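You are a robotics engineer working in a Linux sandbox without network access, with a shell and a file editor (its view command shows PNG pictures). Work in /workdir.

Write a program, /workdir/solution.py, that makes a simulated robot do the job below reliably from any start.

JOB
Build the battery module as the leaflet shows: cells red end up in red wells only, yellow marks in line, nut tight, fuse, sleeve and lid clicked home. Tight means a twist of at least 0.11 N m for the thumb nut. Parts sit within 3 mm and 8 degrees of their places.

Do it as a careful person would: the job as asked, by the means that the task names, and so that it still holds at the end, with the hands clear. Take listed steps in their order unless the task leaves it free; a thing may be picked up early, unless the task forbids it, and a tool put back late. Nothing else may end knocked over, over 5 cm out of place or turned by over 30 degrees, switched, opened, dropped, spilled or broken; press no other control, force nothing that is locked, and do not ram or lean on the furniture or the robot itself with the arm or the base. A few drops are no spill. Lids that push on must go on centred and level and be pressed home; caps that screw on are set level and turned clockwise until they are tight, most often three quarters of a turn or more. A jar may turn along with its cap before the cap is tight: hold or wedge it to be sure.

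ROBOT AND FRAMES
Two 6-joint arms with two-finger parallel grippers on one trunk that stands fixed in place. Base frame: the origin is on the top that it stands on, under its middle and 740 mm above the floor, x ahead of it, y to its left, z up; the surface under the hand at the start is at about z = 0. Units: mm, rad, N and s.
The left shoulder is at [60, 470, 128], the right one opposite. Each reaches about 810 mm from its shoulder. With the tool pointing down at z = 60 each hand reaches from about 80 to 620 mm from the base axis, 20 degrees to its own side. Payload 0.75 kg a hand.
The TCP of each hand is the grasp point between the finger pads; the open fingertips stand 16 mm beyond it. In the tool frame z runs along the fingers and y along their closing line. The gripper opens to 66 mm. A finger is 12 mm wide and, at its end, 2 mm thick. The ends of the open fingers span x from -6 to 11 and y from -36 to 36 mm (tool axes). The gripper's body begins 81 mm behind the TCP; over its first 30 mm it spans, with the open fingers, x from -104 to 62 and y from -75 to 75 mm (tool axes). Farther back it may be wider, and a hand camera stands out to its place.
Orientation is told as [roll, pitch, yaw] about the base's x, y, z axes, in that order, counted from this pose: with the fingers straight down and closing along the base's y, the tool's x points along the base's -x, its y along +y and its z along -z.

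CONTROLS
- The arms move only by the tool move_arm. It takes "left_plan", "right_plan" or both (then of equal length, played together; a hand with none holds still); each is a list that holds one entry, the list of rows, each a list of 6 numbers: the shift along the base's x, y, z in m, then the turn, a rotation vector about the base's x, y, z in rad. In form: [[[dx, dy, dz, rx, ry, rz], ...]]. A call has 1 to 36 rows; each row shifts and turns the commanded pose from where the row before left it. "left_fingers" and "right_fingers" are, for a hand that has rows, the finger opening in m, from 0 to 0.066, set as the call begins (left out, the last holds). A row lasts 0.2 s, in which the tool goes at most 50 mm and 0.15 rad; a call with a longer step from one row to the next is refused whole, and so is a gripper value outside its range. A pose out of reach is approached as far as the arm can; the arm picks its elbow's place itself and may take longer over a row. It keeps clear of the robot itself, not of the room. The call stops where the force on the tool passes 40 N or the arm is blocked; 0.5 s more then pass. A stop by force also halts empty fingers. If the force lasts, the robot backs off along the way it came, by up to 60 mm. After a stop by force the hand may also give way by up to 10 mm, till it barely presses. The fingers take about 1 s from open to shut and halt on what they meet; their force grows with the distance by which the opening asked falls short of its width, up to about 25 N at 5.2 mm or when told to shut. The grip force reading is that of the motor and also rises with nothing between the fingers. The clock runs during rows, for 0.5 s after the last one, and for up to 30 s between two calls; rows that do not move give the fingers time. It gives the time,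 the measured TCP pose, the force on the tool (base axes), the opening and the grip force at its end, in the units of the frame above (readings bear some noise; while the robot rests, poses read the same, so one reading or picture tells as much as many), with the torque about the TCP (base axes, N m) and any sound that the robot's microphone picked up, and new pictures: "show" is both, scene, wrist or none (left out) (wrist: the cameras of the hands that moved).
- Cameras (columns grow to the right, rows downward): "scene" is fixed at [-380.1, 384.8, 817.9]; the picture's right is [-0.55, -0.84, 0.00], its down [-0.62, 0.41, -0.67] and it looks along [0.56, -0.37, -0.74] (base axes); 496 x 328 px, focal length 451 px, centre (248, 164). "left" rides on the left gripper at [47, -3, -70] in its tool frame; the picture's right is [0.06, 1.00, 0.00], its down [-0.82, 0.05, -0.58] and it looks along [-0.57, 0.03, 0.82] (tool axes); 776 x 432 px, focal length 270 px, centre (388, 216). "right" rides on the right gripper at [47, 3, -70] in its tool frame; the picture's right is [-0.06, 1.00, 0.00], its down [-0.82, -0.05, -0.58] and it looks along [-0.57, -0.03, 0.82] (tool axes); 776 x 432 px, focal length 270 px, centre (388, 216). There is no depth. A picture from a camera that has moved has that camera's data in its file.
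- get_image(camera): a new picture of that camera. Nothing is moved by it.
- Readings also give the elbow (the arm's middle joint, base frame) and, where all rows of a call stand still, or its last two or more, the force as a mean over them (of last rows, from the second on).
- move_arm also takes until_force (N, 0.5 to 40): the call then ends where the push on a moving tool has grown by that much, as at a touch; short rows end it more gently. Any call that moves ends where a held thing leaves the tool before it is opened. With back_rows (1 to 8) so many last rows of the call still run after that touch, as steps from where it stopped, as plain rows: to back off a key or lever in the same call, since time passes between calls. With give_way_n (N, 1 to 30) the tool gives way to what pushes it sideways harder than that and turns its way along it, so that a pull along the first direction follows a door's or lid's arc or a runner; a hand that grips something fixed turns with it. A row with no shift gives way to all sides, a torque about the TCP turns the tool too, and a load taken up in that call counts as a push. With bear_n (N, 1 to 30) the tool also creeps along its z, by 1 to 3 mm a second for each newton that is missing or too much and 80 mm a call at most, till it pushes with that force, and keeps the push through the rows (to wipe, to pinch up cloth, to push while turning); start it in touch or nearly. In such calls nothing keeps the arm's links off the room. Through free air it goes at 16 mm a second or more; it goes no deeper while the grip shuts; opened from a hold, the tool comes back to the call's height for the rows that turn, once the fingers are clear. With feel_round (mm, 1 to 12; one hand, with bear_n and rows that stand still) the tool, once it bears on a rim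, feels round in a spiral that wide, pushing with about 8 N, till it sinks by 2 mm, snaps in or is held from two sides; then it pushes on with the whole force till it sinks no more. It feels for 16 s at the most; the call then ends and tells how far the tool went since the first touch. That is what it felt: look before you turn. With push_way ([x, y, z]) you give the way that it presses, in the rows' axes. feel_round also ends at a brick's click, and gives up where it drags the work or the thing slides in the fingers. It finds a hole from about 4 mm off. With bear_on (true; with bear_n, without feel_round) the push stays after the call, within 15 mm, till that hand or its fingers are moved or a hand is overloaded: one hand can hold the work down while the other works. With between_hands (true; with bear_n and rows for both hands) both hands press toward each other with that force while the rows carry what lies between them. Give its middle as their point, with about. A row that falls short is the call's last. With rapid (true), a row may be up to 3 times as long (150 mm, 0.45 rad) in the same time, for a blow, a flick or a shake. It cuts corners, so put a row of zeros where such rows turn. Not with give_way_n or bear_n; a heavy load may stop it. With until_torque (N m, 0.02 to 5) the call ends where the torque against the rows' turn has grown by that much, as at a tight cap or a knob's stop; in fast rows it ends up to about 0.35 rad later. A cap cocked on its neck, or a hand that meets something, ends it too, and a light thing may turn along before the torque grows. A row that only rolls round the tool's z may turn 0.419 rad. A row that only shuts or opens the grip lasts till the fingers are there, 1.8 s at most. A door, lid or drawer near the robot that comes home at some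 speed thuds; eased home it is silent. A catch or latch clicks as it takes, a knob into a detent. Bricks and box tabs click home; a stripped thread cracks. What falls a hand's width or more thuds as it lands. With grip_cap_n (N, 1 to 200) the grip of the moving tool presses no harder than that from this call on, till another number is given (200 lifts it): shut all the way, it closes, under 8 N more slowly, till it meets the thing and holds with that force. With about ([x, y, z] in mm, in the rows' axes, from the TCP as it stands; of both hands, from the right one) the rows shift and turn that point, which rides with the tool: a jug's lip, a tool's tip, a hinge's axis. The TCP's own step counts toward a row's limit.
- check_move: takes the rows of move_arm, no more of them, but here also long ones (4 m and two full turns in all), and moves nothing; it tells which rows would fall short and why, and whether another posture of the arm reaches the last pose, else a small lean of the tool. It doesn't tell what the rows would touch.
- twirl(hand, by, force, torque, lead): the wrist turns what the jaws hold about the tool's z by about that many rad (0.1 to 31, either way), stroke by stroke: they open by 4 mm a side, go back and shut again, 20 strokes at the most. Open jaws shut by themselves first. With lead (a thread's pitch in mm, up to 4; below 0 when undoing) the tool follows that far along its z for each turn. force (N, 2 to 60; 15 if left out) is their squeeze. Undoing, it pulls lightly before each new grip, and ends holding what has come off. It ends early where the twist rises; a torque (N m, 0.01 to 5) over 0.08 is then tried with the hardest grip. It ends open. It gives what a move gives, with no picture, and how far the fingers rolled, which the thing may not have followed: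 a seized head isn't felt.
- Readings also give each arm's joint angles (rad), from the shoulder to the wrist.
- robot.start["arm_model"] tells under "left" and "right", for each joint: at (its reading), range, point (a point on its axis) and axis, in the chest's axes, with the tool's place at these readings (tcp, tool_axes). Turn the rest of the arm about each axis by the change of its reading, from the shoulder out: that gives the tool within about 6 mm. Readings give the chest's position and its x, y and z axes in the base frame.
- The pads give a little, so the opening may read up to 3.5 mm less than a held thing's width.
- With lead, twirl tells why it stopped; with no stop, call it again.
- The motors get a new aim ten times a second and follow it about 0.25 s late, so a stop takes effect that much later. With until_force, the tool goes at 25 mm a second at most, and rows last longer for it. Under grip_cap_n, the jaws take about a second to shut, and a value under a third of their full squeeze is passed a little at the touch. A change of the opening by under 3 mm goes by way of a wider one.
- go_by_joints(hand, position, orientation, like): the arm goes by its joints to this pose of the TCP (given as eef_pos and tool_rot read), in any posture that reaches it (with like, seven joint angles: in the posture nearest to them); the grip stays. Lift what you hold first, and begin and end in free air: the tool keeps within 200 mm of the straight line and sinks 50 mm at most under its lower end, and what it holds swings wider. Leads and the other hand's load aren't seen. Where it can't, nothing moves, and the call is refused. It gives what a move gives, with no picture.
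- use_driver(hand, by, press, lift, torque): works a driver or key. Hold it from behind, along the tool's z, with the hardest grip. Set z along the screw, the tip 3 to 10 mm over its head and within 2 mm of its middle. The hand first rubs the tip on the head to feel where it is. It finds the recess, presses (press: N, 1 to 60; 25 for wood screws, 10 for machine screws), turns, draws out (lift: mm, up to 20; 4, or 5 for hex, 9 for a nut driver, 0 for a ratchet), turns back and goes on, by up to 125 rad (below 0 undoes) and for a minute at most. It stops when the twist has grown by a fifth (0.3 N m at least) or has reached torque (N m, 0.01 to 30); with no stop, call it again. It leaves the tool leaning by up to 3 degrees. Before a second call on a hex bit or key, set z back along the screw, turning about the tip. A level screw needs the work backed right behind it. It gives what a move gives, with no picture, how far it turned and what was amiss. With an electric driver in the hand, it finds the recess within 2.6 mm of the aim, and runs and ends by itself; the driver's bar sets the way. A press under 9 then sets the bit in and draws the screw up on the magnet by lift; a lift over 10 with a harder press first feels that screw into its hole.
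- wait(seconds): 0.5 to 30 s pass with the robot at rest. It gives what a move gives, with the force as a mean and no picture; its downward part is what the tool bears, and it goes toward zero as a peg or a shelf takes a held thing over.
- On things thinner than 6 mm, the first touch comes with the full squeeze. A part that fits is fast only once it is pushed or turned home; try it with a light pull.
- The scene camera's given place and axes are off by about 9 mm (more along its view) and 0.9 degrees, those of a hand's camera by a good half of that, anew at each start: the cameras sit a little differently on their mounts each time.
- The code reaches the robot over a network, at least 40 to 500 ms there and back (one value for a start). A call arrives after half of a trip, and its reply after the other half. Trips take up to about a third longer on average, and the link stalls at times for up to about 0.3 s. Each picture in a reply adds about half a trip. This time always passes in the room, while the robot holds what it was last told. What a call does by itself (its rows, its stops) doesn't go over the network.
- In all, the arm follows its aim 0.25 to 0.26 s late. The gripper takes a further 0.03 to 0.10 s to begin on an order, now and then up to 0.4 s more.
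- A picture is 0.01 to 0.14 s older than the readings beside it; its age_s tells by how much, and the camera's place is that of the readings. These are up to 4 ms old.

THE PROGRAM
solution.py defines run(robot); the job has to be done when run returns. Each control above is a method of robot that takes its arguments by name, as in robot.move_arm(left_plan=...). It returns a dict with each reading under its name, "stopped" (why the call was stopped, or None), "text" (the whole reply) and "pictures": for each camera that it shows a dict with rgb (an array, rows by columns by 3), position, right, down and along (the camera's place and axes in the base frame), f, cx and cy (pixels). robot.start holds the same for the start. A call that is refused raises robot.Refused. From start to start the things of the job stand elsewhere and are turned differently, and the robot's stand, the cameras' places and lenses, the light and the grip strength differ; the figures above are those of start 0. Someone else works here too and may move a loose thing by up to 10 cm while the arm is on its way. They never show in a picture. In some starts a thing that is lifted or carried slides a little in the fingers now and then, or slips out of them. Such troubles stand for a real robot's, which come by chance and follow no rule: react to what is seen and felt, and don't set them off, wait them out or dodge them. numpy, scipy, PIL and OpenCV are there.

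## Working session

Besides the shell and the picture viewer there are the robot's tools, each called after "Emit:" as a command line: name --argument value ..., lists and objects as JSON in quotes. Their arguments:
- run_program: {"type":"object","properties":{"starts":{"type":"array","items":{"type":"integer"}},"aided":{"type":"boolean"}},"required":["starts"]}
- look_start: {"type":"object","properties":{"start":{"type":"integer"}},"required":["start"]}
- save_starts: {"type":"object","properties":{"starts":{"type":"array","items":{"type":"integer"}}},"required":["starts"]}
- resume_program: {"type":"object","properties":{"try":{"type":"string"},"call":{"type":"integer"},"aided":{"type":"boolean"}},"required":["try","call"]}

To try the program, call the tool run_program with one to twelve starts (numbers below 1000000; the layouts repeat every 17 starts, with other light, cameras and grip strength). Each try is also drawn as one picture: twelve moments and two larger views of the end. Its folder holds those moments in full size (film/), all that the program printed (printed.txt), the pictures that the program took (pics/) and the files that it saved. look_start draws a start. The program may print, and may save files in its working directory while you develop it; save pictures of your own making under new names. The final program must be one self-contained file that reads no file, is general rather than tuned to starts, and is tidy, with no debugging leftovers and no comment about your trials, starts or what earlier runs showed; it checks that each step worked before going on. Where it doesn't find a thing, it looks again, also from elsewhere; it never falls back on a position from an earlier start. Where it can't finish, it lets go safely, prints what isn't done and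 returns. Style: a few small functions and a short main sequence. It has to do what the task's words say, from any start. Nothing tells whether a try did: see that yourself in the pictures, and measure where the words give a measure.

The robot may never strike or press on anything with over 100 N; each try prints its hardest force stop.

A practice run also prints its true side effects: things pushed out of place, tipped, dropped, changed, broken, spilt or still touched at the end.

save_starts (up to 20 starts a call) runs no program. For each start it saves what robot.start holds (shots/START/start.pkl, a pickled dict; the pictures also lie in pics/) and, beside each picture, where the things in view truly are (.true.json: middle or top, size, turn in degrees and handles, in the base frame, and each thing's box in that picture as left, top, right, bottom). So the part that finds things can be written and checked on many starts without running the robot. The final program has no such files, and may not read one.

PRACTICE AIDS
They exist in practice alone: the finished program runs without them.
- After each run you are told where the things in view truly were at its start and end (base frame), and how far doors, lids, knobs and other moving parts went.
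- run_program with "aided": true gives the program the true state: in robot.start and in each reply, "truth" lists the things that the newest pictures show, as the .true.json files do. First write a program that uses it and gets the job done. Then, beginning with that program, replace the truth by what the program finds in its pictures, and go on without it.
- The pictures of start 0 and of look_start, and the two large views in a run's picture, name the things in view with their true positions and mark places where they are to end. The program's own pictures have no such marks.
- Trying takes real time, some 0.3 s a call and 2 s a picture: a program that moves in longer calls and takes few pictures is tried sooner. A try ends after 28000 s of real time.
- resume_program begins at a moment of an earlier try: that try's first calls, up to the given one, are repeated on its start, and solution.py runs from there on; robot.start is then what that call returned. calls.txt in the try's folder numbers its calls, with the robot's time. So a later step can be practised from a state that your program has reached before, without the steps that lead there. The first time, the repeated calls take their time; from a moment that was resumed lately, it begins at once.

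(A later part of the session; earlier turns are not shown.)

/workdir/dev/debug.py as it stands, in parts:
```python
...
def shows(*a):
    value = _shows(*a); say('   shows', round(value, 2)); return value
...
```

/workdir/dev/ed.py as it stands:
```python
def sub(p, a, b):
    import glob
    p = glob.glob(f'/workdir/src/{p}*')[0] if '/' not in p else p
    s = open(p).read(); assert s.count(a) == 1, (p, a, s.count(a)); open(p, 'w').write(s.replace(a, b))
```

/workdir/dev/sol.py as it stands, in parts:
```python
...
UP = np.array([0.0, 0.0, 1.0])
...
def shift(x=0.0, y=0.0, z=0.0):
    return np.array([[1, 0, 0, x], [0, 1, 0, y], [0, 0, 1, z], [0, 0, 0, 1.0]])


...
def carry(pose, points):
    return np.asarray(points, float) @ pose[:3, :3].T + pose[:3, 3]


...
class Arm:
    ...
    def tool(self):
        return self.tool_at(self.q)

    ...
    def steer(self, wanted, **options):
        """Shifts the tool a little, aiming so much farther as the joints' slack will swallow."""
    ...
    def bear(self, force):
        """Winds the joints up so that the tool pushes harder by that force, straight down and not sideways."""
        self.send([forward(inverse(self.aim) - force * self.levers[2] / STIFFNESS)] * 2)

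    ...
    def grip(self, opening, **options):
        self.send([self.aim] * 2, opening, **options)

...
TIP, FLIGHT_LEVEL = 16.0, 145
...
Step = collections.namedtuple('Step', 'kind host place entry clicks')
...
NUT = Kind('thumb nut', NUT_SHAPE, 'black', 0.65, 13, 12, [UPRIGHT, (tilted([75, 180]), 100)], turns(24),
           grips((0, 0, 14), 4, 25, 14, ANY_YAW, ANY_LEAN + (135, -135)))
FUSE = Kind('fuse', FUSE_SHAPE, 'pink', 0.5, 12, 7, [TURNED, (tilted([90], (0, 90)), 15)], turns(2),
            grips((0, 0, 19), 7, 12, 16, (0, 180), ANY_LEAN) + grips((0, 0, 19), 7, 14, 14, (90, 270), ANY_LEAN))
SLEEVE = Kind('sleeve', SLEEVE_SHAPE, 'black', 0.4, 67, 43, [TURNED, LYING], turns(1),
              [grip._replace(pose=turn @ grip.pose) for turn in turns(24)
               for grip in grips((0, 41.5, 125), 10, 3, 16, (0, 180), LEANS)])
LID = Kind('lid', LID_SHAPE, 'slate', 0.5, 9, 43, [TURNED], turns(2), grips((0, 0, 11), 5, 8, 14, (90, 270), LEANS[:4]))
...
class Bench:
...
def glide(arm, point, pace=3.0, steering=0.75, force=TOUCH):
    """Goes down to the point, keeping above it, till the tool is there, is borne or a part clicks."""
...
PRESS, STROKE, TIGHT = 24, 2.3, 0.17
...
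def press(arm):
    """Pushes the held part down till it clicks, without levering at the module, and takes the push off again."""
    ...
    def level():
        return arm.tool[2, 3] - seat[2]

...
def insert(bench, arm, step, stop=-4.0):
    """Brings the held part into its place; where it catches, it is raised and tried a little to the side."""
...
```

```bash
cd /workdir && cat src/85_survey.py src/60_finding.py; sed -n 1,45p src/20_solids.py; cat dev/debug.py; cat tmp/exp.py; cat dev/mkresume.py
```

```text
# ---------------------------------------------------------------- looking round

def glance(arm, pose):
    """A picture from as near to the pose as the arm gets, on a way high above all things."""
    with contextlib.suppress(Trouble):
        arm.follow(arm.swing(arm.q, arm.joints_near(pose)), opening=66)
    return arm.look()


def sweep(arm, aside=0.0):
    """Pictures of the arm's half of the table; toward the table's end the hand keeps near its own base."""
    stations = np.array([(1.3, -1), (1.3, 1), (0.85, 1), (0.8, -1), (0.3, -1), (0.45, 1), (0.05, 1), (-0.25, -1)])
    return [glance(arm, arm.shoulder @ turn_z(-inward * arm.side) @ shift(np.clip(275 + 150 * inward, 220, 350), 0, 125)
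                   @ pointing(1.15 * turn * arm.side, -0.1)) for inward, turn in stations - (aside, 0)]


def vantages(bench, arm, point, height):
    """Poses of many kinds, high above all things, from which the camera sees the point beside the fingers."""
    room, outward = Room(bench.fixed), heading(point - arm.shoulder[:3, 3])
    for yaw, lean in ((0, 0.75), (0.8, 0.55), (1.5, 0.3), (0, 0), (-1.5, 0.3), (-0.8, 0.55), (0, 0.35)):
        camera = pointing(outward + yaw, lean) @ arm.mount
        way = camera[:3, :3] @ [0, -0.3, 1]
        eye = point + way * (height + camera[2, 3] - point[2]) / way[2]
        pose = shift(*(eye - camera[:3, 3])) @ pointing(outward + yaw, lean)
        pose = arm.tool_at(arm.joints_near(pose))
        if pose[2, 3] > height - 25 and room.overlap(carry(pose, HAND_BODY), 3) < 0:
            yield pose


def learn_from(view, foot):
    """Calibrates the view's arm by the foot, if the view shows it."""
    view.locate()
    for guess in [foot] + [shift(*(point - foot[:3, 3])[:2]) @ foot for _, point in blobs([view], 'red', [45], 35, 1)]:
        fit = seek_shape(view, LANDMARK, guess, UNCALIBRATED, scatter(guess, FOOT_SCATTER))
        if fit.share > 0.55 and fit.count > 100:
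            view.arm.note(view, fit)
            view.arm.calibrate(foot)
            return


def learn_fingers(view):
    view.locate()
    view.fingers, own = [], view.fingers
    fit = fit_shape([view], fingers(view.opening), view.tool, np.array([3, 3, 5, 10, 10, 30]), (), (24, 12, 6, 3, 2))
    view.fingers = own
    if fit.share > 0.6:
        view.arm.note(view, fit, of_fingers=True)
    return fit.share > 0.6


def find_bearings(bench):
    """Finds the foot and calibrates both arms by it; gives the pictures that it took for that."""
    for aside in (0, 0.2, -0.2):
        sweeps = [sweep(arm, aside) for arm in bench.arms[::-1]][::-1]
        foot = find_foot(sweeps[0][:4] + sweeps[1][:4])
        if foot is not None:
            break
    else:
        raise Trouble('the foot is not to be seen')
    for arm, views in zip(bench.arms, sweeps):
        views += [glance(arm, pose) for pose in vantages(bench, arm, carry(foot, 30 * UP), 205)]
        glance(arm, arm.home)
        for view in views[::-1]:
            learn_from(view, foot)
        any(learn_fingers(view) for view in views[7::-1])
        arm.calibrate(foot)
    left, right = (arm.stand[:3, 3] for arm in bench.arms)
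    foot = inv(shift(*(left + right)[:2] / 2) @ turn_z(heading(left - right) - np.pi / 2) @ shift(-60)) @ foot
    for arm, views in zip(bench.arms, sweeps):
        arm.calibrate(foot)
        for view in views:
            view.locate()
    bench.jig, bench.built = foot, [Part(JIG, foot), Part(FOOT, foot)]
    return sweeps[0] + sweeps[1]


def survey(bench, views, lost=None):
    """Maps the table and finds all loose parts; the lost kind is sought in every posture."""
    bench.fixed, bench.table, bench.bare = chart(views)
    bench.loose = []
    for kind in (SLEEVE, CELL, PLATE, BOARD, LID, NUT, PILLAR, FUSE):
        bench.loose += find_parts(bench, views, kind, kind is lost)
    for part in bench.loose:
        if part.kind is SLEEVE:
            turn_to_label(views, part)


def look_again(bench, step, attempt):
    """Looks for the step's lost part from new places; it may also have fallen into its own place."""
    for arm in bench.arms:
        park(bench, arm)
    views = [view for arm in bench.arms for view in sweep(arm, 0.2 * np.sin(2 * attempt))]
    arm, part = bench.arms[int(bench.jig[1, 3] < 0)], Part(step.kind, bench.host(step).pose @ step.place)
    closer = [glance(arm, pose) for pose in vantages(bench, arm, part.middle, 240)]
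    if np.median([shows(bench, view, part) for view in closer or views]) > 0.15:
        bench.built.append(part)
    survey(bench, views + closer, step.kind if attempt > 1 else None)
    if part in bench.built and (step.clicks or step.kind is NUT):
        bench.loose.append(bench.built.pop())


# ---------------------------------------------------------------- finding things

LANDMARK = JIG_SHAPE + FOOT_SHAPE
UNCALIBRATED = np.array([20, 20, 20, 100, 100, 100])
FOOT_SCATTER = np.array([16, 16, 0, 0, 0, 170])
SURE, LIKELY = 0.5, 0.2
MAP_SPOTS = MAP_CORNER + MAP_STEP * np.moveaxis(np.indices(MAP_SIZE), 0, -1)
WITHIN_REACH = np.float32(np.hypot(MAP_SPOTS[..., 0] - 60, np.abs(MAP_SPOTS[..., 1]) - 470) < 680)


def overhead(view, image, height):
    """An image of the view as it lies on the map, if all that it shows is at that height."""
    plane = [[0, MAP_STEP, MAP_CORNER[0]], [MAP_STEP, 0, MAP_CORNER[1]], [0, 0, height], [0, 0, 1]]
    lens = np.c_[view.focal * np.eye(3, 2), [*view.centre, 1]]
    return cv2.warpPerspective(image, lens @ inv(view.camera)[:3] @ plane, MAP_SIZE[::-1].tolist(),
                               flags=cv2.WARP_INVERSE_MAP | cv2.INTER_LINEAR)


def blobs(views, paint, heights, radius, count, where=WITHIN_REACH):
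    """The points where the views agree best on a round patch of the paint at each of the heights, after their scores."""
    votes = np.min([sum(overhead(view, view.showing(paint), height) for view in views)
                    / (sum(overhead(view, view.steepness, height) for view in views) + 0.7) for height in heights], 0)
    votes, patches = cv2.GaussianBlur(votes, (0, 0), 1.2), 0
    for angle in around(16):
        inner, outer = (np.roll(votes, np.rint(size * turn_z(angle)[:2, 0] / MAP_STEP).astype(int), (0, 1))
                        for size in (radius - 7, radius + 6))
        patches += np.sqrt(np.maximum(inner - outer, 0)) * where / 16
    for _ in range(count):
        _, best, _, cell = cv2.minMaxLoc(patches)
        if best > 0.15:
            yield best, np.r_[MAP_CORNER + MAP_STEP * np.array(cell[::-1]), sum(heights) / len(heights)]
        cv2.circle(patches, cell, int(1.7 * radius / MAP_STEP), 0, -1)


def best_views(views, kind, point, others):
    """The views that show a part at the point best."""
    corners = point + np.array(list(itertools.product((-0.7, 0.7), repeat=3))) * [kind.radius, kind.radius, kind.middle]

    def worth(view):
        open_way = view.frames(view.project(corners)) & (cast(others + view.fingers, view.eye, corners - view.eye)[0] > 0.97)
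        shown = sample(view.steepness + view.showing(kind.paint), view.project(point)[None, None])[0, 0]
        return (0.1 + open_way.mean()) ** 2 * shown / norm(point - view.eye)

    return sorted(views, key=worth, reverse=True)[:3]


def find_foot(views):
    """The best sighting of the foot in the views of an arm whose errors are not yet known."""
    for yaw in np.radians([0, 20, -20, 40, -40]):
        fits = []
        for view in views:
            for _, point in blobs([view], 'red', [45], 35, 2):
                guess = shift(*point[:2]) @ turn_z(yaw)
                fits.append(seek_shape(view, LANDMARK, guess, UNCALIBRATED, scatter(guess, FOOT_SCATTER)))
        best = max(fits, key=lambda fit: fit.share * fit.count, default=None)
        if best and best.share > 0.5:
            return shift(*best.pose[:2, 3]) @ turn_z(heading(best.pose[:, 0]))
    return None


def leeway(kind, pose, spread):
    """A spread along the base's axes as one along the part's own; a round part is not turned."""
    own = (spread.reshape(2, 3) @ np.abs(pose[:3, :3])).ravel()
    return own if len(kind.turns) < 4 else np.r_[own[:5], 1]


def likeliest(views, shape, pose, point, others):
    """The pose near the given one in which the shape's edges match the views best, after its score."""
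    for reach, blur in (([16, 16, 7, 0, 0, 270], 2.6), ([5, 5, 4, 0, 0, 130], 1.5)):
        moves = scatter(shift(*point), np.array(reach), 400)
        scores = sum(view.scores(placed(shape, pose), moves, others, blur) for view in views)
        pose = moves[scores.argmax()] @ pose
    return scores.max(), pose


def find_at(views, kind, point, postures, others):
    """The best fit of a part whose middle is near the point; it tries the postures till one fits well."""
    views, fits = best_views(views, kind, point, others), []
    for rests, tilt in postures:
        poses = [shift(*(point - carry(rest, kind.middle * UP))) @ rest for rest in rests]
        scene = others + Part(kind, poses[0]).holder
        guesses = sorted((likeliest(views, kind.shape, pose, point, scene) for pose in poses), key=lambda guess: -guess[0])
        spread = np.array([6, 6, 6, tilt, tilt, 200])
        fits += [fit_shape(views, kind.shape, guess, leeway(kind, guess, spread), scene, (4, 3, 2, 2))
                 for _, guess in guesses[:3]]
        if max(fit.share for fit in fits) > kind.proof + 0.22:
            break
    return max(fits, key=lambda fit: fit.share)


def find_parts(bench, views, kind, anyhow):
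    """The missing parts of a kind; anyhow: also those that are aslant or on top of things."""
    span, count, known, finds = max(kind.middle - 19, 0), bench.missing(kind), bench.built + bench.loose, []
    upright = {kind.middle + 4 - span, kind.middle + 4 + span}
    searches = [(upright, kind.postures, 3), ([kind.radius], kind.postures[1:], 6), (upright, kind.postures[:1], 24)]
    searches += [([height], kind.postures + [ASLANT], 4) for height in range(20, 150, 20) if anyhow]
    seeds = ((score, point, postures) for heights, postures, more in searches if postures
             for score, point in blobs(views, kind.paint, heights, kind.radius, count + more, bench.table))
    for score, point, postures in seeds:
        sure = [part for worth, part in finds if worth > SURE]
        if len(sure) >= count:
            break
        if not any(part.covers(point) for part in known + sure):
            fit = find_at(views, kind, point, postures, solids_near(known + sure, point))
            letdowns = sum(norm(pose[:2, 3] - point[:2]) < 20 + kind.radius for pose in bench.failed)
            finds.append((fit.share - kind.proof + score / 2 - 0.05 * letdowns, Part(kind, fit.pose)))
    parts = []
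    for worth, part in sorted(finds, key=lambda find: -find[0]):
        if worth > LIKELY and not any(other.covers(part.middle) for other in known + parts):
            parts.append(part)
    return parts[:count]


def turn_to_label(views, sleeve):
    """Turns the sleeve's pose to where the views show its label, lighter than the wall above, or cannot rule it out."""
    angles = around(120) - np.pi
    outward = -np.c_[np.cos(angles), np.sin(angles), 0 * angles]
    points, votes = carry(sleeve.pose, 43 * outward + np.outer([60, 75, 90, 114], UP)[:, None]), 0
    for view in views:
        pixels, rays = view.project(points), points - view.eye
        facing = -(rays * (outward @ sleeve.pose[:3, :3].T)).sum(2) / norm(rays, axis=2)
        clear = view.frames(pixels) & (cast(view.fingers, view.eye, np.vstack(rays))[0].reshape(4, -1) > 1)
        light = np.log(view.colours(pixels)[..., 0] + 20)
        votes += (np.maximum(facing - 0.2, 0) * clear.all(0) * np.clip(4 * (light - light[3] - 0.45), -1, 1))[:3].sum(0)
    best = max(range(120), key=lambda turn: np.roll(votes, 13 - turn)[:27].sum() - 0.5 * abs(angles[turn]))
    sleeve.pose = sleeve.pose @ turn_z(angles[best])


def hidden_heights(views):
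    """For each place, up to which height no view has seen bare table through it."""
    heights, hidden = np.zeros(MAP_SIZE, np.float32), True
    tables = [cv2.erode(np.uint8((norm((view.tints() - MEAN_TINTS[0]) * [1, 1, 0.4], axis=2) < 0.1) & (view.steepness > 0)), None)
              for view in views]
    for level in range(0, 260, 20):
        hidden &= sum(overhead(view, table, level) for view, table in zip(views, tables)) == 0
        heights[hidden] = level + 20
    return heights


def chart(views):
    """The heights of the robot and of the tall things at the back, the places where parts may be, and the bare places."""
    hidden, fixed, ahead = hidden_heights(views), own_body(), MAP_SPOTS[..., 0]
    bare = cv2.morphologyEx(np.uint8(hidden == 0), cv2.MORPH_OPEN, disc(20))
    table = cv2.fillConvexPoly(0 * bare, cv2.convexHull(cv2.findNonZero(bare)), 1)
    tall = cv2.morphologyEx(np.uint8(hidden > 150), cv2.MORPH_CLOSE, disc(8)) & cv2.erode(table, disc(16)) & (ahead > 400)
    count, labels, boxes, _ = cv2.connectedComponentsWithStats(cv2.morphologyEx(tall, cv2.MORPH_OPEN, disc(24)))
    for label in range(1, count):
        if ahead[labels == label].max() > 620:
            leans_back = boxes[label, cv2.CC_STAT_WIDTH] * MAP_STEP > 330
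            depth = MAP_STEP * np.cumsum(np.cumsum(labels == label, 0) > 0, 0)
            fixed = np.maximum(fixed, np.float32(np.minimum(depth * (2.2 if leans_back else 200), 320)))
    return fixed, WITHIN_REACH * table * (fixed < 13), bare

# ---------------------------------------------------------------- solids

# each paint in the shade and in full light; the table's also stands for any background
PAINTS = dict(table=((55, 70, 78), (130, 162, 188)), red=((60, 8, 7), (175, 55, 52)),
              white=((70, 74, 72), (225, 230, 226)), black=((11, 12, 14), (46, 51, 54)),
              steel=((75, 79, 78), (175, 180, 178)), grey=((58, 66, 70), (140, 148, 148)),
              blue=((19, 32, 57), (46, 88, 160)), yellow=((96, 86, 20), (215, 192, 45)),
              teal=((16, 53, 43), (52, 156, 120)), green=((22, 62, 34), (47, 126, 68)),
              brass=((48, 50, 27), (150, 126, 62)), pink=((72, 44, 61), (185, 116, 152)),
              slate=((9, 11, 16), (54, 62, 75)), bar=((60, 69, 86), (90, 101, 125)),
              dark=((1, 1, 1), (16, 16, 12)), finger=((14, 16, 18), (55, 58, 58)))
PAINT = {name: number for number, name in enumerate(PAINTS)}
FAR = 1e9


def strokes(starts, ends):
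    """Points along straight edges, with the edges' directions."""
    points, ways = [], []
    for start, end in zip(np.array(starts, float), np.array(ends, float)):
        length = norm(end - start)
        count = int(np.clip(length / 2, 0, 16))
        points.append(np.linspace(start, end, count + 2)[1:-1])
        ways.append(np.tile((end - start) / length, (count, 1)))
    return np.vstack(points), np.vstack(ways)


class Solid:
    """A simple shape whose side, top and bottom each have one paint."""

    def __init__(self, paints, at):
        names = paints.split()
        self.paints = np.array([PAINT[name] for name in (names + names[-1:] * 2)[:3]])
        self.pose = shift(*at)


class Rod(Solid):
    def __init__(self, paints, low, high, radius, at=(0, 0), bore=0.0):
        super().__init__(paints, at)
        self.low, self.high, self.radius, self.bore = low, high, radius, bore

    def hit(self, eye, rays):
        """How far each ray runs to this solid, and the paint that it meets."""
        square, along = (rays[:, :2] ** 2).sum(1) + 1e-12, rays[:, :2] @ eye[:2]


# ======== debug hooks
import pickle, time, traceback, sys
np.set_printoptions(suppress=True, precision=1, linewidth=170)
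cv2.setNumThreads(1); LOG = []; MOVES = []; TAG = ['cal']; TRUTH = {}; STATES = []; BENCH = []
NAMES = {'battery cell': CELL, 'link plate': PLATE, 'contact pillar': PILLAR, 'control board': BOARD, 'thumb nut': NUT, 'pink fuse': FUSE, 'module sleeve': SLEEVE, 'module lid': LID}
def look_logged(self):
    reply = self.listen(self.robot.get_image(camera=self.hand))
    p = reply['pictures'][self.hand]
    self.q = inverse(inv(self.shoulder) @ camera_pose(p) @ inv(self.given_mount))
    view = View(self, p); view.number = len(LOG)
    if reply.get('heard'): say('  look heard', reply['heard'])
    LOG.append(dict(f=p['f'], mount=self.given_mount, tag=TAG[0], hand=self.hand, q=self.q, opening=self.opening, errors=self.errors.copy(), truth=reply.get('truth'), fits=[], call=CALLS[0],
                    parts=[(p.kind.name, p.pose) for p in BENCH[0].built + BENCH[0].loose]))
    return view
Arm.look = look_logged
NOTES = open('notes.txt', 'w', buffering=1)
def say(*a): print(*a, file=NOTES)
_fit = seek_shape; _read = Arm.read; CALLS = [0]
def short(T): return np.r_[T[:3, 3], np.degrees(Rotation.from_matrix(T[:3, :3]).as_euler('xyz'))]
def caller(skip=('send', 'push', 'follow', 'read_logged', 'steer', 'fit_logged', 'sight', 'sight_load')):
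    f = sys._getframe(1)
    while f.f_code.co_name in skip: f = f.f_back
    return f.f_code.co_name
def read_logged(self, reply):
    _read(self, reply); h = self.hand
    if not hasattr(self, 'stand'): return
    MOVES.append((CALLS[0], h, caller(), inverse(self.aim), self.q.copy(), self.slack.copy(), reply[h + '_wrist_force'], reply[h + '_ft_torque'], bool(reply['stopped'])))
    extra = {k: v for k, v in reply.items() if not k.startswith(('left_', 'right_', 'chest', 'left joints', 'right joints')) and k not in ('clock', 'text', 'pictures', 'truth', 'arm_model', 'stops so far') and v}
    say(f"  {CALLS[0]} {h[0]} {caller():10}", short(self.tool @ pointing(0)), 'F', np.array(reply[h + '_wrist_force']), 'w', self.opening, f'tw {self.twist:.2f}' * (caller() == 'roll'), extra or '')
def fit_logged(view, shape, guess, *a, **k):
    views = [view]; f = _fit(view, shape, guess, *a, **k); name = next((k[:-6] for k, v in globals().items() if v is shape), 'other')
    if shape is not LANDMARK:
        LOG[views[0].number]['fits'].append((name, guess, f.pose, f.share))
        say(f"    v{views[0].number} fit {name} {f.share:.2f} n{f.count}", short(f.pose), 'd', between(guess, f.pose) / MILLI)
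    return f
Arm.read = read_logged; seek_shape = fit_logged
class Enough(Exception): pass
class Counted:
    def __init__(self, robot): self._r = robot
    def __getattr__(self, k):
        v = getattr(self._r, k)
        if k in ('start', 'Refused'): return v
        def call(**kw):
            CALLS[0] += 1
            if CALLS[0] > BUDGET[0]: raise Enough()
            return v(**kw)
        return call
BUDGET = [1100]
def trouble_init(self, text): Exception.__init__(self, text); say('TROUBLE', CALLS[0], str(text)[:110])
Trouble.__init__ = trouble_init
_survey, _choose, _do_step, _run, _bench = survey, choose, do_step, run, Bench.__init__
def bench_init(self, robot): BENCH.append(self); _bench(self, robot)
Bench.__init__ = bench_init
def survey(bench, views, lost=None):
    t = time.time(); _survey(bench, views, lost)
    say('SURVEY', f'v{views[0].number}..{len(LOG) - 1}', round(time.time() - t), 's', ' '.join(f"{p.kind.name.split()[-1][:3]}({p.middle[0]:.0f},{p.middle[1]:.0f},{p.middle[2]:.0f}" + (f"/{np.degrees(np.arccos(np.clip(p.pose[2, 2], -1, 1))):.0f}" if p.pose[2, 2] < .99 else '') + ')' for p in bench.loose))
def choose(bench, step):
    STATES.append(dict(call=CALLS[0], step=len(bench.built) - 2, arms=[dict(aim=a.aim, slack=a.slack, errors=a.errors, given_mount=a.given_mount) for a in bench.arms], table=cv2.imencode('.png', np.uint8(bench.table))[1], jig=bench.jig, failed=list(bench.failed), fixed=cv2.imencode('.png', np.uint16(bench.fixed))[1], bare=cv2.imencode('.png', bench.bare)[1], loose=[(p.kind.name, p.pose) for p in bench.loose], built=[(p.kind.name, p.pose) for p in bench.built]))
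    t = time.time(); p = _choose(bench, step)
    say('PLAN', CALLS[0], f'{p.cost:.1f} {time.time() - t:.0f}s', p.arm.hand, p.part.kind.name, 'build' if p.step else 'RELAY', *(short(X @ p.grip.pose @ pointing(0)).round() for X in (p.part.pose, p.goal)))
    return p
def do_step(bench, step):
    TAG[0] = str(len(bench.built) - 2); say('== step', TAG[0], step.kind.name, CALLS[0]); BUDGET[0] = min(CALLS[0] + STEP_BUDGET, TOTAL_BUDGET); _do_step(bench, step)
    say('truth', [(t['centre'], t['yaw'], t['tilt'], t['foot_top_z']) for t in LOG[-1]['truth'] or [] if NAMES.get(t['name']) is step.kind and norm(np.array(t['centre'][:2]) - bench.built[-1].pose[:2, 3]) < 14])
_lower, _shows = lower, shows
def lower(arm, step, seat, stop):
    ok = _lower(arm, step, seat, stop); f = sys._getframe(1).f_locals
    say('   level', round(arm.tool[2, 3] - seat[2], 1), 'offset', f['offset'][:2], 'miss', arm.tool[:2, 3] - seat[:2], ok); return ok
def shows(*a):
    value = _shows(*a); say('   shows', round(value, 2)); return value
STEP_BUDGET, TOTAL_BUDGET = 400, 1500
def run(robot):
    try: _run(Counted(robot))
    except Enough: print('call budget spent in step', TAG[0])
    except Exception: traceback.print_exc(file=sys.stdout)
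    import resource; say('peak MB', resource.getrusage(0).ru_maxrss // 1024, 'cpu', round(time.process_time()))
    pickle.dump(dict(views=LOG, states=STATES, moves=MOVES, errors={a.hand: a.errors for a in BENCH[0].arms}), open('log.pkl', 'wb'))
def do_step(bench, step):
    if step.kind is not LID: return
    arm = bench.arms[1]; park(bench, bench.arms[0]); sleeve = bench.built[-1]
    def tr(text):
        r = arm.robot.get_image(camera='scene'); say(text, [(t['centre'], t['tilt'], t['foot_top_z']) for t in r['truth'] if t['name'] in ('module sleeve', 'module foot')], r.get('heard'))
    pose = sleeve.pose @ turn_z(np.radians(80)) @ shift(0, 41.5, 131) @ pointing(0, 0.26)
    travel(bench, arm, shift(z=25) @ pose, opening=19); arm.anchor(); arm.follow(arm.line(arm.tool, shift(z=20) @ pose)); glide(arm, pose[:3, 3], 8); arm.grip(0)
    p0 = arm.tool[:3, 3].copy(); aim0 = arm.aim.copy(); tr('held')
    for k in range(16):
        arm.bear(-2)
        if arm.reply.get('heard') or arm.tool[2, 3] > p0[2] + 4: break
    tr('pulled'); popped = arm.reply.get('heard'); arm.send([aim0] * 2)
    for k in range(0 if popped else 14):
        arm.push(np.array([1.5, 0, 0]))
        if arm.reply.get('heard'): break
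    tr('pushed'); arm.send([aim0] * 2)
    for up in (3, 10, 25):
        arm.steer(up * UP); tr('raised'); c = arm.clicks
        glide(arm, p0 + 2 * UP, 4, 0.5); press(arm); tr('pressed')
        if arm.clicks > c: break
    arm.grip(12); arm.push(40 * UP)
PRESS = 14
"""mkresume.py RUN:STEP[:k] ... : writes tmp/resume.py, which goes on from the k-th plan of that step"""
import sys,pickle,base64,zlib
S={}
for a in sys.argv[1:]:
    r,st,*k=a.split(':'); L=pickle.load(open(f'/workdir/runs/{r}/log.pkl','rb'))
    s=[s for s in L['states'] if s['step']==int(st)][int(k[0]) if k else 0]
    clock=float(open(f'/workdir/runs/{r}/calls.txt').read().split('\n')[s['call']-1].split()[1]); S[clock]=s; print(r,'call',s['call'],clock)
open('/workdir/tmp/resume.py','w').write(f'''
import base64, zlib
SAVED = pickle.loads(zlib.decompress(base64.b64decode({base64.b64encode(zlib.compress(pickle.dumps(S)))!r})))
def bench_init(self, robot):
    s = SAVED[min(SAVED, key=lambda c: abs(c - robot.start['clock']))]
    start = dict(robot.wait(seconds=0.5)); start['pictures'] = {{h: dict(position=[0, 0, 0], right=[1, 0, 0], down=[0, 1, 0], along=[0, 0, 1]) for h in ('left', 'right')}}
    robot.start = start; BENCH.append(self); _bench(self, robot); kinds = {{k.name: k for k in globals().values() if isinstance(k, Kind)}}
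    for a, t in zip(self.arms, s['arms']): a.aim, a.slack, a.given_mount = t['aim'], t['slack'], t['given_mount']; a.assume(t['errors'])
    self.table, self.fixed, self.bare = np.float32(cv2.imdecode(s['table'], -1)), np.float32(cv2.imdecode(s['fixed'], -1)), cv2.imdecode(s['bare'], -1)
    self.jig, self.failed = s['jig'], s['failed']; self.loose, self.built = ([Part(kinds[n], p) for n, p in s[k]] for k in ('loose', 'built'))
Bench.__init__ = bench_init
def find_bearings(bench): return None
_survey2, _do2, COUNT = survey, do_step, [0]
def survey(bench, views, lost=None):
    if views: _survey2(bench, views, lost)
def do_step(bench, step):
    COUNT[0] += 1
    if COUNT[0] > len(bench.built) - 2 and COUNT[0] <= LAST + 1: _do2(bench, step)
LAST = 14
''')
```

```bash
cd /workdir && for s in 55 57 59 61 53 58; do echo "== $s"; awk '/^== step 14/{p=1} p' runs/028_start$s/notes.txt | grep -v ' fit ' | grep -B5 -A4 heard | cut -c1-150 | head -16; done; cat dev/build.sh dev/brief.sh
```

```text
== 55
  735 r glide      [292.3  -2.6 178.   -0.2 -14.9  91.3] F [4.5 8.9 3.6] w 7.0  
  736 r glide      [292.9  -2.2 175.7  -0.3 -15.2  91.2] F [4.9 9.7 7.2] w 7.0  
  737 r glide      [292.8  -2.1 175.5  -0.5 -15.5  91.3] F [5.8 9.5 8.6] w 7.0  
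  738 r glide      [292.7  -2.2 175.4  -0.7 -15.9  91.2] F [ 5.2  7.4 11.3] w 7.0  
  739 r glide      [292.8  -2.1 175.2  -0.9 -16.3  91.2] F [ 3.  6. 12.] w 7.0  
  740 r glide      [292.3  -2.6 174.4  -1.1 -16.6  91.2] F [ 3.3  3.1 13.3] w 7.0  {'heard': 'snap'}
   level -0.1 offset [0 0] miss [-0.3  0. ] True
  741 r ease       [292.2  -2.6 174.5  -1.1 -16.6  91.2] F [-3.8 -6.5  4.2] w 7.0  
  742 r ease       [292.   -2.8 174.5  -1.  -16.5  91.1] F [-3.  -7.5  1. ] w 7.0  
  743 r grip       [292.8  -4.1 172.9  -0.9 -16.   91. ] F [-1.5 -5.7  2.4] w 14.8  {'heard': 'pop'}
  744 r let_go     [291.   -6.2 190.3  -0.2 -14.9  91.6] F [ -7.3 -12.4  -5.1] w 15.0  
  745 r let_go     [290.7  -5.8 216.4  -0.1 -14.9  92.1] F [ -8.1 -11.9  -6.4] w 66.0  
truth [([285.0, 0.0, 162.0], -89.0, 0, [154.0, 169.0])]
  747 r travel     [ 301.6 -450.8  249.1    0.2  -16.8    0.2] F [5.6 1.8 2.9] w 66.0  
== 57
  730 r glide      [284.6  -7.8 192.5   0.3 -16.6  89.4] F [ 6.1 12.2  3.5] w 7.0  
  731 r glide      [285.2  -8.7 187.3   0.3 -16.5  89.5] F [ 5.5 13.4  2.9] w 7.0  
  732 r glide      [285.5  -8.2 185.    0.2 -16.7  89.3] F [ 7.2 11.1  4.3] w 7.0  
  733 r glide      [285.2  -7.9 184.    0.1 -16.8  89.3] F [6.6 9.2 5.5] w 7.0  
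  734 r glide      [285.2  -7.5 183.3  -0.  -17.1  89.3] F [5.8 8.5 5.8] w 7.0  
  735 r glide      [285.   -6.9 181.5  -0.1 -17.2  89.3] F [3.7 4.6 5.7] w 7.0  {'heard': 'pop'}
  736 r glide      [284.5  -7.2 180.6  -0.1 -17.4  89.2] F [2.6 6.  9.5] w 7.0  {'heard': 'snap'}
   level 0.8 offset [0 0] miss [-0.6  0.2] True
  737 r ease       [284.4  -7.3 180.6  -0.1 -17.4  89.2] F [1.7 2.3 4.9] w 7.0  
  738 r grip       [284.7  -7.  178.2  -0.2 -17.5  89.2] F [4.2 5.7 4. ] w 15.0  
  739 r let_go     [283.3  -9.  200.6   0.2 -16.9  89.8] F [-4.4 -6.6 -5.2] w 15.0  
== 59
  737 r glide      [280.3  -4.3 179.5  -1.3 -15.   89.2] F [4.7 7.6 5.1] w 6.8  
  738 r glide      [280.5  -4.6 176.8  -1.4 -14.9  89.2] F [5.2 8.8 3.7] w 6.8  
  739 r glide      [280.9  -4.3 175.3  -1.5 -15.2  89.1] F [ 7.6 10.2  6.3] w 6.8  
  740 r glide      [280.9  -4.3 174.9  -1.7 -15.7  89. ] F [5.9 8.8 9.2] w 6.8  
  741 r glide      [280.9  -4.2 174.7  -1.9 -16.1  89. ] F [ 5.4  7.4 11.5] w 6.8  
  742 r glide      [280.6  -4.5 173.8  -2.  -16.3  88.9] F [ 5.2  5.2 13.3] w 7.0  {'heard': 'snap, pop'}
   level -0.1 offset [0 0] miss [0.5 0.2] True
  743 r ease       [280.6  -4.6 173.8  -2.  -16.3  88.9] F [ 0.4 -1.9  7.5] w 7.0  
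  744 r ease       [279.9  -4.7 174.1  -1.8 -16.2  88.9] F [-0.4 -4.1  2.9] w 7.0  
  745 r grip       [280.7  -5.5 174.7  -2.  -15.9  88.6] F [ 0.3 -3.1  3.1] w 14.7  
== 61
  718 r glide      [283.2  -4.3 182.4  -0.8 -15.6  90.3] F [ 5.3 10.6  4.8] w 6.7  
  719 r glide      [282.7  -5.  180.2  -0.7 -15.6  90.2] F [3.8 9.8 3.4] w 6.7  
  720 r glide      [282.6  -4.6 178.8  -0.9 -16.1  90.2] F [4.6 9.6 8.3] w 6.7  
  721 r glide      [282.7  -4.4 178.5  -1.1 -16.4  90.2] F [ 3.3  6.7 10.9] w 6.7  
  722 r glide      [282.8  -4.3 178.3  -1.3 -16.8  90.3] F [ 1.9  4.2 13.9] w 6.7  
  723 r glide      [282.9  -4.  177.1  -1.3 -16.9  90.3] F [ 0.7  1.9 15. ] w 7.0  {'heard': 'snap, pop'}
   level -0.2 offset [0 0] miss [-0.4  0.2] True
  724 r ease       [282.8  -4.  177.1  -1.4 -17.   90.4] F [-3.3 -5.3  6.6] w 7.0  
  725 r ease       [282.5  -4.2 177.1  -1.3 -17.   90.3] F [-5.3 -7.   2.5] w 7.0  
  726 r grip       [283.3  -4.5 174.   -1.2 -16.6  90.3] F [-2.9 -4.2  2.8] w 15.0  
== 53
  765 r glide      [290.4  47.3 176.5  -0.2 -13.7  90.5] F [ 7.2 15.5  7.3] w 6.8  
  766 r glide      [290.2  47.  176.3  -0.3 -14.1  90.6] F [ 6.6 14.3  9.2] w 6.8  
  767 r glide      [290.1  46.9 175.8  -0.4 -14.5  90.5] F [ 5.  11.9  9.2] w 6.8  
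  768 r glide      [290.1  46.6 175.6  -0.6 -14.9  90.6] F [ 4.7 11.6 12.1] w 6.8  
  769 r glide      [290.1  46.6 175.5  -0.8 -15.2  90.8] F [ 4.4  9.1 12.5] w 6.8  
  770 r glide      [290.2  46.1 174.6  -0.9 -15.6  90.9] F [-0.1  2.3 11.7] w 6.8  {'heard': 'snap'}
   level -0.1 offset [0 0] miss [-0.2 -0.7] True
  771 r ease       [290.2  46.1 174.6  -0.8 -15.4  90.9] F [ -6.3 -11.6   2.3] w 6.8  
  772 r grip       [292.6  45.6 174.6  -1.2 -15.4  90.7] F [-1.1 -4.   5.9] w 13.9  
  773 r let_go     [291.6  43.7 187.9  -0.5 -13.9  91. ] F [ -8.7 -16.8  -5.9] w 13.9  
== 58
  747 r glide      [ 285.  -102.1  179.5   -0.6   -0.2   90.7] F [ 6.4 10.2  2.5] w 6.8  
  748 r glide      [ 285.  -102.1  179.5   -0.6   -0.2   90.7] F [5.6 7.1 2. ] w 6.8  
  749 r glide      [ 285.  -102.   179.1   -0.7   -0.2   90.7] F [4.7 7.3 3. ] w 6.8  
  750 r glide      [ 285.1 -101.9  177.1   -0.8   -0.3   90.7] F [5.8 9.2 5.2] w 6.8  
  751 r glide      [ 285.2 -101.8  176.9   -1.    -0.7   90.7] F [5.4 7.1 9.3] w 6.8  
  752 r glide      [ 285.5 -102.2  175.4   -1.3   -1.    90.6] F [ 5.6  5.4 10.8] w 7.0  {'heard': 'snap'}
   level -0.3 offset [0 0] miss [ 0.8 -0.4] True
  753 r ease       [ 285.4 -102.2  175.4   -1.3   -1.    90.6] F [3.1 3.  4.9] w 6.8  
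  754 r grip       [ 284.9 -102.2  175.    -1.2   -1.    90.5] F [0.8 1.4 3.3] w 13.8  
  755 r let_go     [ 284.1 -103.1  202.    -0.7   -0.2   90.5] F [ -5.8 -10.1  -4.9] w 13.8  
#!/bin/bash
# build.sh [extra files...] : solution.py = src/* + extras ; dev/sol.py = src/* only
cd /workdir; cat src/*.py > dev/sol.py; cat src/*.py "$@" > solution.py; python -c "import ast;ast.parse(open('solution.py').read())" && wc -l solution.py
#!/bin/bash
# brief.sh RUN : troubles, relays and repeated taps per start
for d in /workdir/runs/$1_start*; do echo "--- ${d##*/}"; awk '/^== step/{st=$3; n=0} /^   level/{n++; if(n>1+(st==13)) printf "[%s tap%d %s]", st, n, $2} /^TROUBLE/{printf "\n  s%s %s", st, substr($0,9,75)} /RELAY/{printf "\n  s%s RELAY %s %s %s", st, $2,$3,$6} END{print ""}' $d/notes.txt | head -n ${2:-14}; done
```

```bash
cd /workdir/dev && cat ed.py && python3 - <<'E'
from ed import sub
sub('50', "Step(LID, SLEEVE, shift(z=128), 7, True)]", "Step(LID, SLEEVE, shift(z=128), 7, False)]")
sub('85', "    if part in bench.built and (step.clicks or step.kind is NUT):", "    if part in bench.built and step.kind in (NUT, FUSE, SLEEVE, LID):")
sub('90', "    return arm.clicks > clicks if step.clicks else level() < max(stop, 0) + 3.8",
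          "    return arm.clicks > clicks if step.clicks else level() < min(max(stop, 0) + 3.8, step.entry - 1.5)")
sub('90', '''    """Pushes the held part down till it clicks, without levering at the module, and takes the push off again."""
    clicks, force = arm.clicks, 0
    while arm.clicks == clicks and force < PRESS:
        arm.bear(2)
        force += 2
    arm.bear(-force)
''', '''    """Pushes down till a part clicks, without levering at the module, and takes the push off again."""
    clicks, force = arm.clicks, 0
    while arm.clicks == clicks and force < PRESS:
        arm.bear(2)
        force += 2
    arm.bear(-force)


def press_lid(arm, lid):
    """Presses the lid home with shut fingertips, since a held lid would jerk the sleeve off its catch; tells if it clicked."""
    clicks = arm.clicks
    arm.grip(0)
    bar = carry(lid.pose, 15 * UP) - arm.tool[:3, :3] @ [3, 0, TIP]
    glide(arm, bar + 10 * UP, 8)
    glide(arm, bar + 2 * UP, 2.5)
    if arm.clicks == clicks:
        press(arm)
    arm.steer(40 * UP, pace=8)
    return arm.clicks > clicks
''')
sub('90', "    insert(bench, arm, step, drop if drop > 0 else -4)", "    insert(bench, arm, step, drop if drop > 0 else 3 if step.kind is LID else -4)")
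sub('90', "        done = step.clicks or shows(bench, view, part) > -0.05", "        done = press_lid(arm, part) if part.kind is LID else step.clicks or shows(bench, view, part) > -0.05")
E
cd /workdir && python3 dev/mkresume.py 028_start55:14 028_start57:14 028_start59:14 028_start61:14 && dev/build.sh dev/debug.py tmp/resume.py
```

```text
def sub(p, a, b):
    import glob
    p = glob.glob(f'/workdir/src/{p}*')[0] if '/' not in p else p
    s = open(p).read(); assert s.count(a) == 1, (p, a, s.count(a)); open(p, 'w').write(s.replace(a, b))
028_start55 call 713 1120.8
028_start57 call 709 1161.3
028_start59 call 715 1199.2
028_start61 call 696 1391.6
1739 solution.py
```

Emit:
resume_program --try "028_start55" --call 713 --aided true

```text
start 55: the program ran to its end; ended at 1190 s after 52 calls; force stops 0; side effects: none; picture: runs/033_start55/film.png
truly, at the start (base frame, mm): battery cell middle [114.0, 324.0, 35.0], turned 66.0 degrees; battery cell middle [345.0, 283.0, 43.0], turned -110.0 degrees; battery cell middle [411.0, 312.0, 43.0], turned -110.0 degrees; battery cell middle [328.0, 236.0, 43.0], turned -110.0 degrees; battery cell middle [377.0, 218.0, 43.0], turned -110.0 degrees; battery cell middle [178.0, 83.0, 35.0], turned 96.0 degrees; battery cell middle [394.0, 265.0, 43.0], turned -110.0 degrees; link plate middle [248.0, -146.0, 25.0], turned -2.0 degrees; contact pillar middle [368.0, -396.0, 8.0], turned 122.0 degrees; control board middle [486.0, -256.0, 23.0], turned -48.0 degrees; thumb nut middle [163.0, 12.0, 10.0], turned -96.0 degrees; module sleeve middle [407.0, -108.0, 68.0], turned -7.0 degrees; module lid middle [494.0, -255.0, 8.0], turned -146.0 degrees; module foot middle [281.0, 0.0, 31.0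], turned -90.0 degrees; cell board middle [361.0, 250.0, 11.0], turned -110.0 degrees; parts board middle [260.0, -295.0, 8.0], turned -90.0 degrees
truly, at the end (base frame, mm): link plate middle [285.0, -1.0, 110.0], turned -90.0 degrees; control board middle [284.0, -1.0, 122.0], turned -91.0 degrees; thumb nut middle [285.0, -1.0, 133.0], turned -133.0 degrees; pink fuse middle [284.0, -28.0, 135.0], turned -94.0 degrees; module sleeve middle [284.0, -1.0, 93.0], turned -88.0 degrees; module lid middle [284.0, -1.0, 161.0], turned -90.0 degrees; parts board middle [260.0, -295.0, 8.0], turned -90.0 degrees; cell board middle [358.0, 252.0, 11.0], turned -109.0 degrees; ring binder middle [660.0, -600.0, 159.0], turned -88.0 degrees; pencil middle [693.0, -444.0, 89.0], turned -29.0 degrees; pen middle [696.0, -475.0, 75.0], turned 29.0 degrees
```

```bash
cd /workdir && tail -42 runs/033_start55/notes.txt | cut -c1-140
```

```text
    v4 fit SLEEVE 0.39 n15 [291.7   2.6  25.7  -0.   -0.1   0.4] d [ 0.  -0.2  0.  -0.   0.1 -0.4]
  17 r glide      [291.1  -0.6 196.1  -0.1 -17.6  91.2] F [ 4.8 10.4  3.3] w 7.0  
  18 r glide      [291.1  -0.8 191.9  -0.1 -17.7  91.1] F [ 5.1 11.4  2.8] w 7.0  
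  19 r glide      [291.2  -0.7 191.3  -0.1 -17.6  91.1] F [ 4.8 11.6  3.4] w 7.0  
    v5 fit LID 0.76 n59 [291.5   1.8 167.   -0.3  -0.1   0.5] d [ 0.  -0.  -0.  -1.4 -2.6  1.5]
    v5 fit JIG 0.69 n18 [292.4   2.3  -0.3   0.   -0.    0.2] d [-0.7 -1.8 -0.3  0.4 -0.  -0.6]
    v5 fit SLEEVE 0.48 n13 [291.5   2.4  25.7  -0.   -0.1   0.4] d [-0.   0.1  0.  -0.   0.  -0.2]
  21 r glide      [291.4  -1.3 188.1  -0.1 -17.6  91.1] F [5.6 9.1 3.5] w 7.0  
  22 r glide      [291.5  -0.8 185.7  -0.2 -17.8  91. ] F [6.1 9.3 2.7] w 7.0  
  23 r glide      [291.4  -1.  183.7  -0.2 -17.8  91. ] F [ 7.2 11.2  5.8] w 7.0  
  24 r glide      [291.5  -1.1 183.3  -0.4 -18.   90.9] F [ 8.8 11.   5.3] w 7.0  
  25 r glide      [291.6  -1.2 182.3  -0.5 -18.2  90.8] F [6.7 9.6 6. ] w 7.0  
  26 r glide      [291.6  -2.2 181.   -0.5 -18.2  90.8] F [5.5 6.  3.4] w 7.0  
   level 3.2 offset [0 0] miss [ 0.5 -1. ] True
  27 r grip       [291.3  -2.1 180.5  -0.4 -18.2  90.6] F [3.  4.6 2.6] w 15.0  
  28 r let_go     [290.   -2.8 204.4  -0.2 -17.8  91.4] F [-5.9 -9.7 -5.2] w 15.0  
  29 r let_go     [290.4  -2.2 231.4  -0.3 -18.2  91.4] F [ -7.2 -12.6  -6.8] w 66.0  
    v6 fit JIG 0.56 n5 [292.8   4.1   0.   -0.    0.    0.3] d [-0.2 -0.   0.  -0.   0.2  0.1]
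  31 r grip       [290.7  -1.7 231.7  -0.3 -18.1  91.2] F [-3.  -4.9 -1.3] w 0.0  
  32 r glide      [292.7   2.7 225.9  -0.8 -18.7  91.2] F [0.8 0.9 4. ] w 0.0  
  33 r glide      [291.7   2.7 218.4  -0.6 -18.4  91.1] F [4.2 5.3 4.5] w 0.0  
  34 r glide      [291.3   1.8 209.3  -0.4 -17.9  91.1] F [4.3 9.8 4.6] w 0.0  
  35 r glide      [291.3   2.2 201.7  -0.4 -17.8  90.9] F [4.6 9.5 3.7] w 0.0  
  36 r glide      [292.1   2.5 197.3  -0.5 -18.   91. ] F [3.8 8.2 4.3] w 0.0  
  37 r glide      [291.6   1.8 194.1  -0.4 -17.8  90.9] F [4.7 8.3 2.8] w 0.0  
  38 r glide      [291.8   2.  191.7  -0.4 -17.8  90.9] F [6.3 9.3 3.2] w 0.0  
  39 r glide      [291.6   2.1 188.8  -0.5 -17.8  90.8] F [5.5 8.9 2.4] w 0.0  
  40 r glide      [291.8   1.9 186.9  -0.5 -17.8  90.8] F [6. 8. 3.] w 0.0  
  41 r bear       [291.4   2.  186.3  -0.5 -17.8  90.7] F [3.6 5.4 2.4] w 0.0  
  42 r bear       [291.2   2.  186.1  -0.5 -17.8  90.7] F [ 6.6 10.8  8.4] w 0.0  
  43 r bear       [291.    1.7 186.   -0.5 -17.8  90.7] F [5.2 8.7 7.3] w 0.0  
  44 r bear       [290.9   1.8 186.   -0.4 -17.8  90.8] F [3.1 6.8 8.9] w 0.0  
  45 r bear       [290.8   1.4 185.8  -0.4 -17.7  90.8] F [ 5.1  7.8 11.5] w 0.0  
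  46 r bear       [290.5   0.7 186.   -0.2 -17.4  90.7] F [-1.4 -1.8  7.8] w 0.0  
  47 r bear       [290.5   0.8 186.   -0.2 -17.6  90.8] F [ 4.7  5.9 12.7] w 0.0  
  48 r bear       [290.5   0.7 185.8  -0.2 -17.6  90.8] F [ 4.3  5.3 13.7] w 0.0  
  49 r bear       [290.3   0.4 185.1  -0.2 -17.5  90.8] F [ 5.5  9.2 18.8] w 0.0  {'heard': 'snap, pop'}
  50 r bear       [290.3   0.9 185.2  -0.2 -17.6  90.6] F [ 0.1 -3.4 -1.8] w 0.0  
  51 r press_lid  [288.9   0.1 226.   -0.3 -17.8  91.6] F [-5.4 -9.4 -5. ] w 0.0  
truth [([285.0, 0.0, 162.0], -90.0, 0, [154.0, 169.0])]
  52 r travel     [ 301.8 -450.5  248.7    0.2  -16.8    0.2] F [4.3 2.3 4.7] w 0.0  
peak MB 179 cpu 5
```

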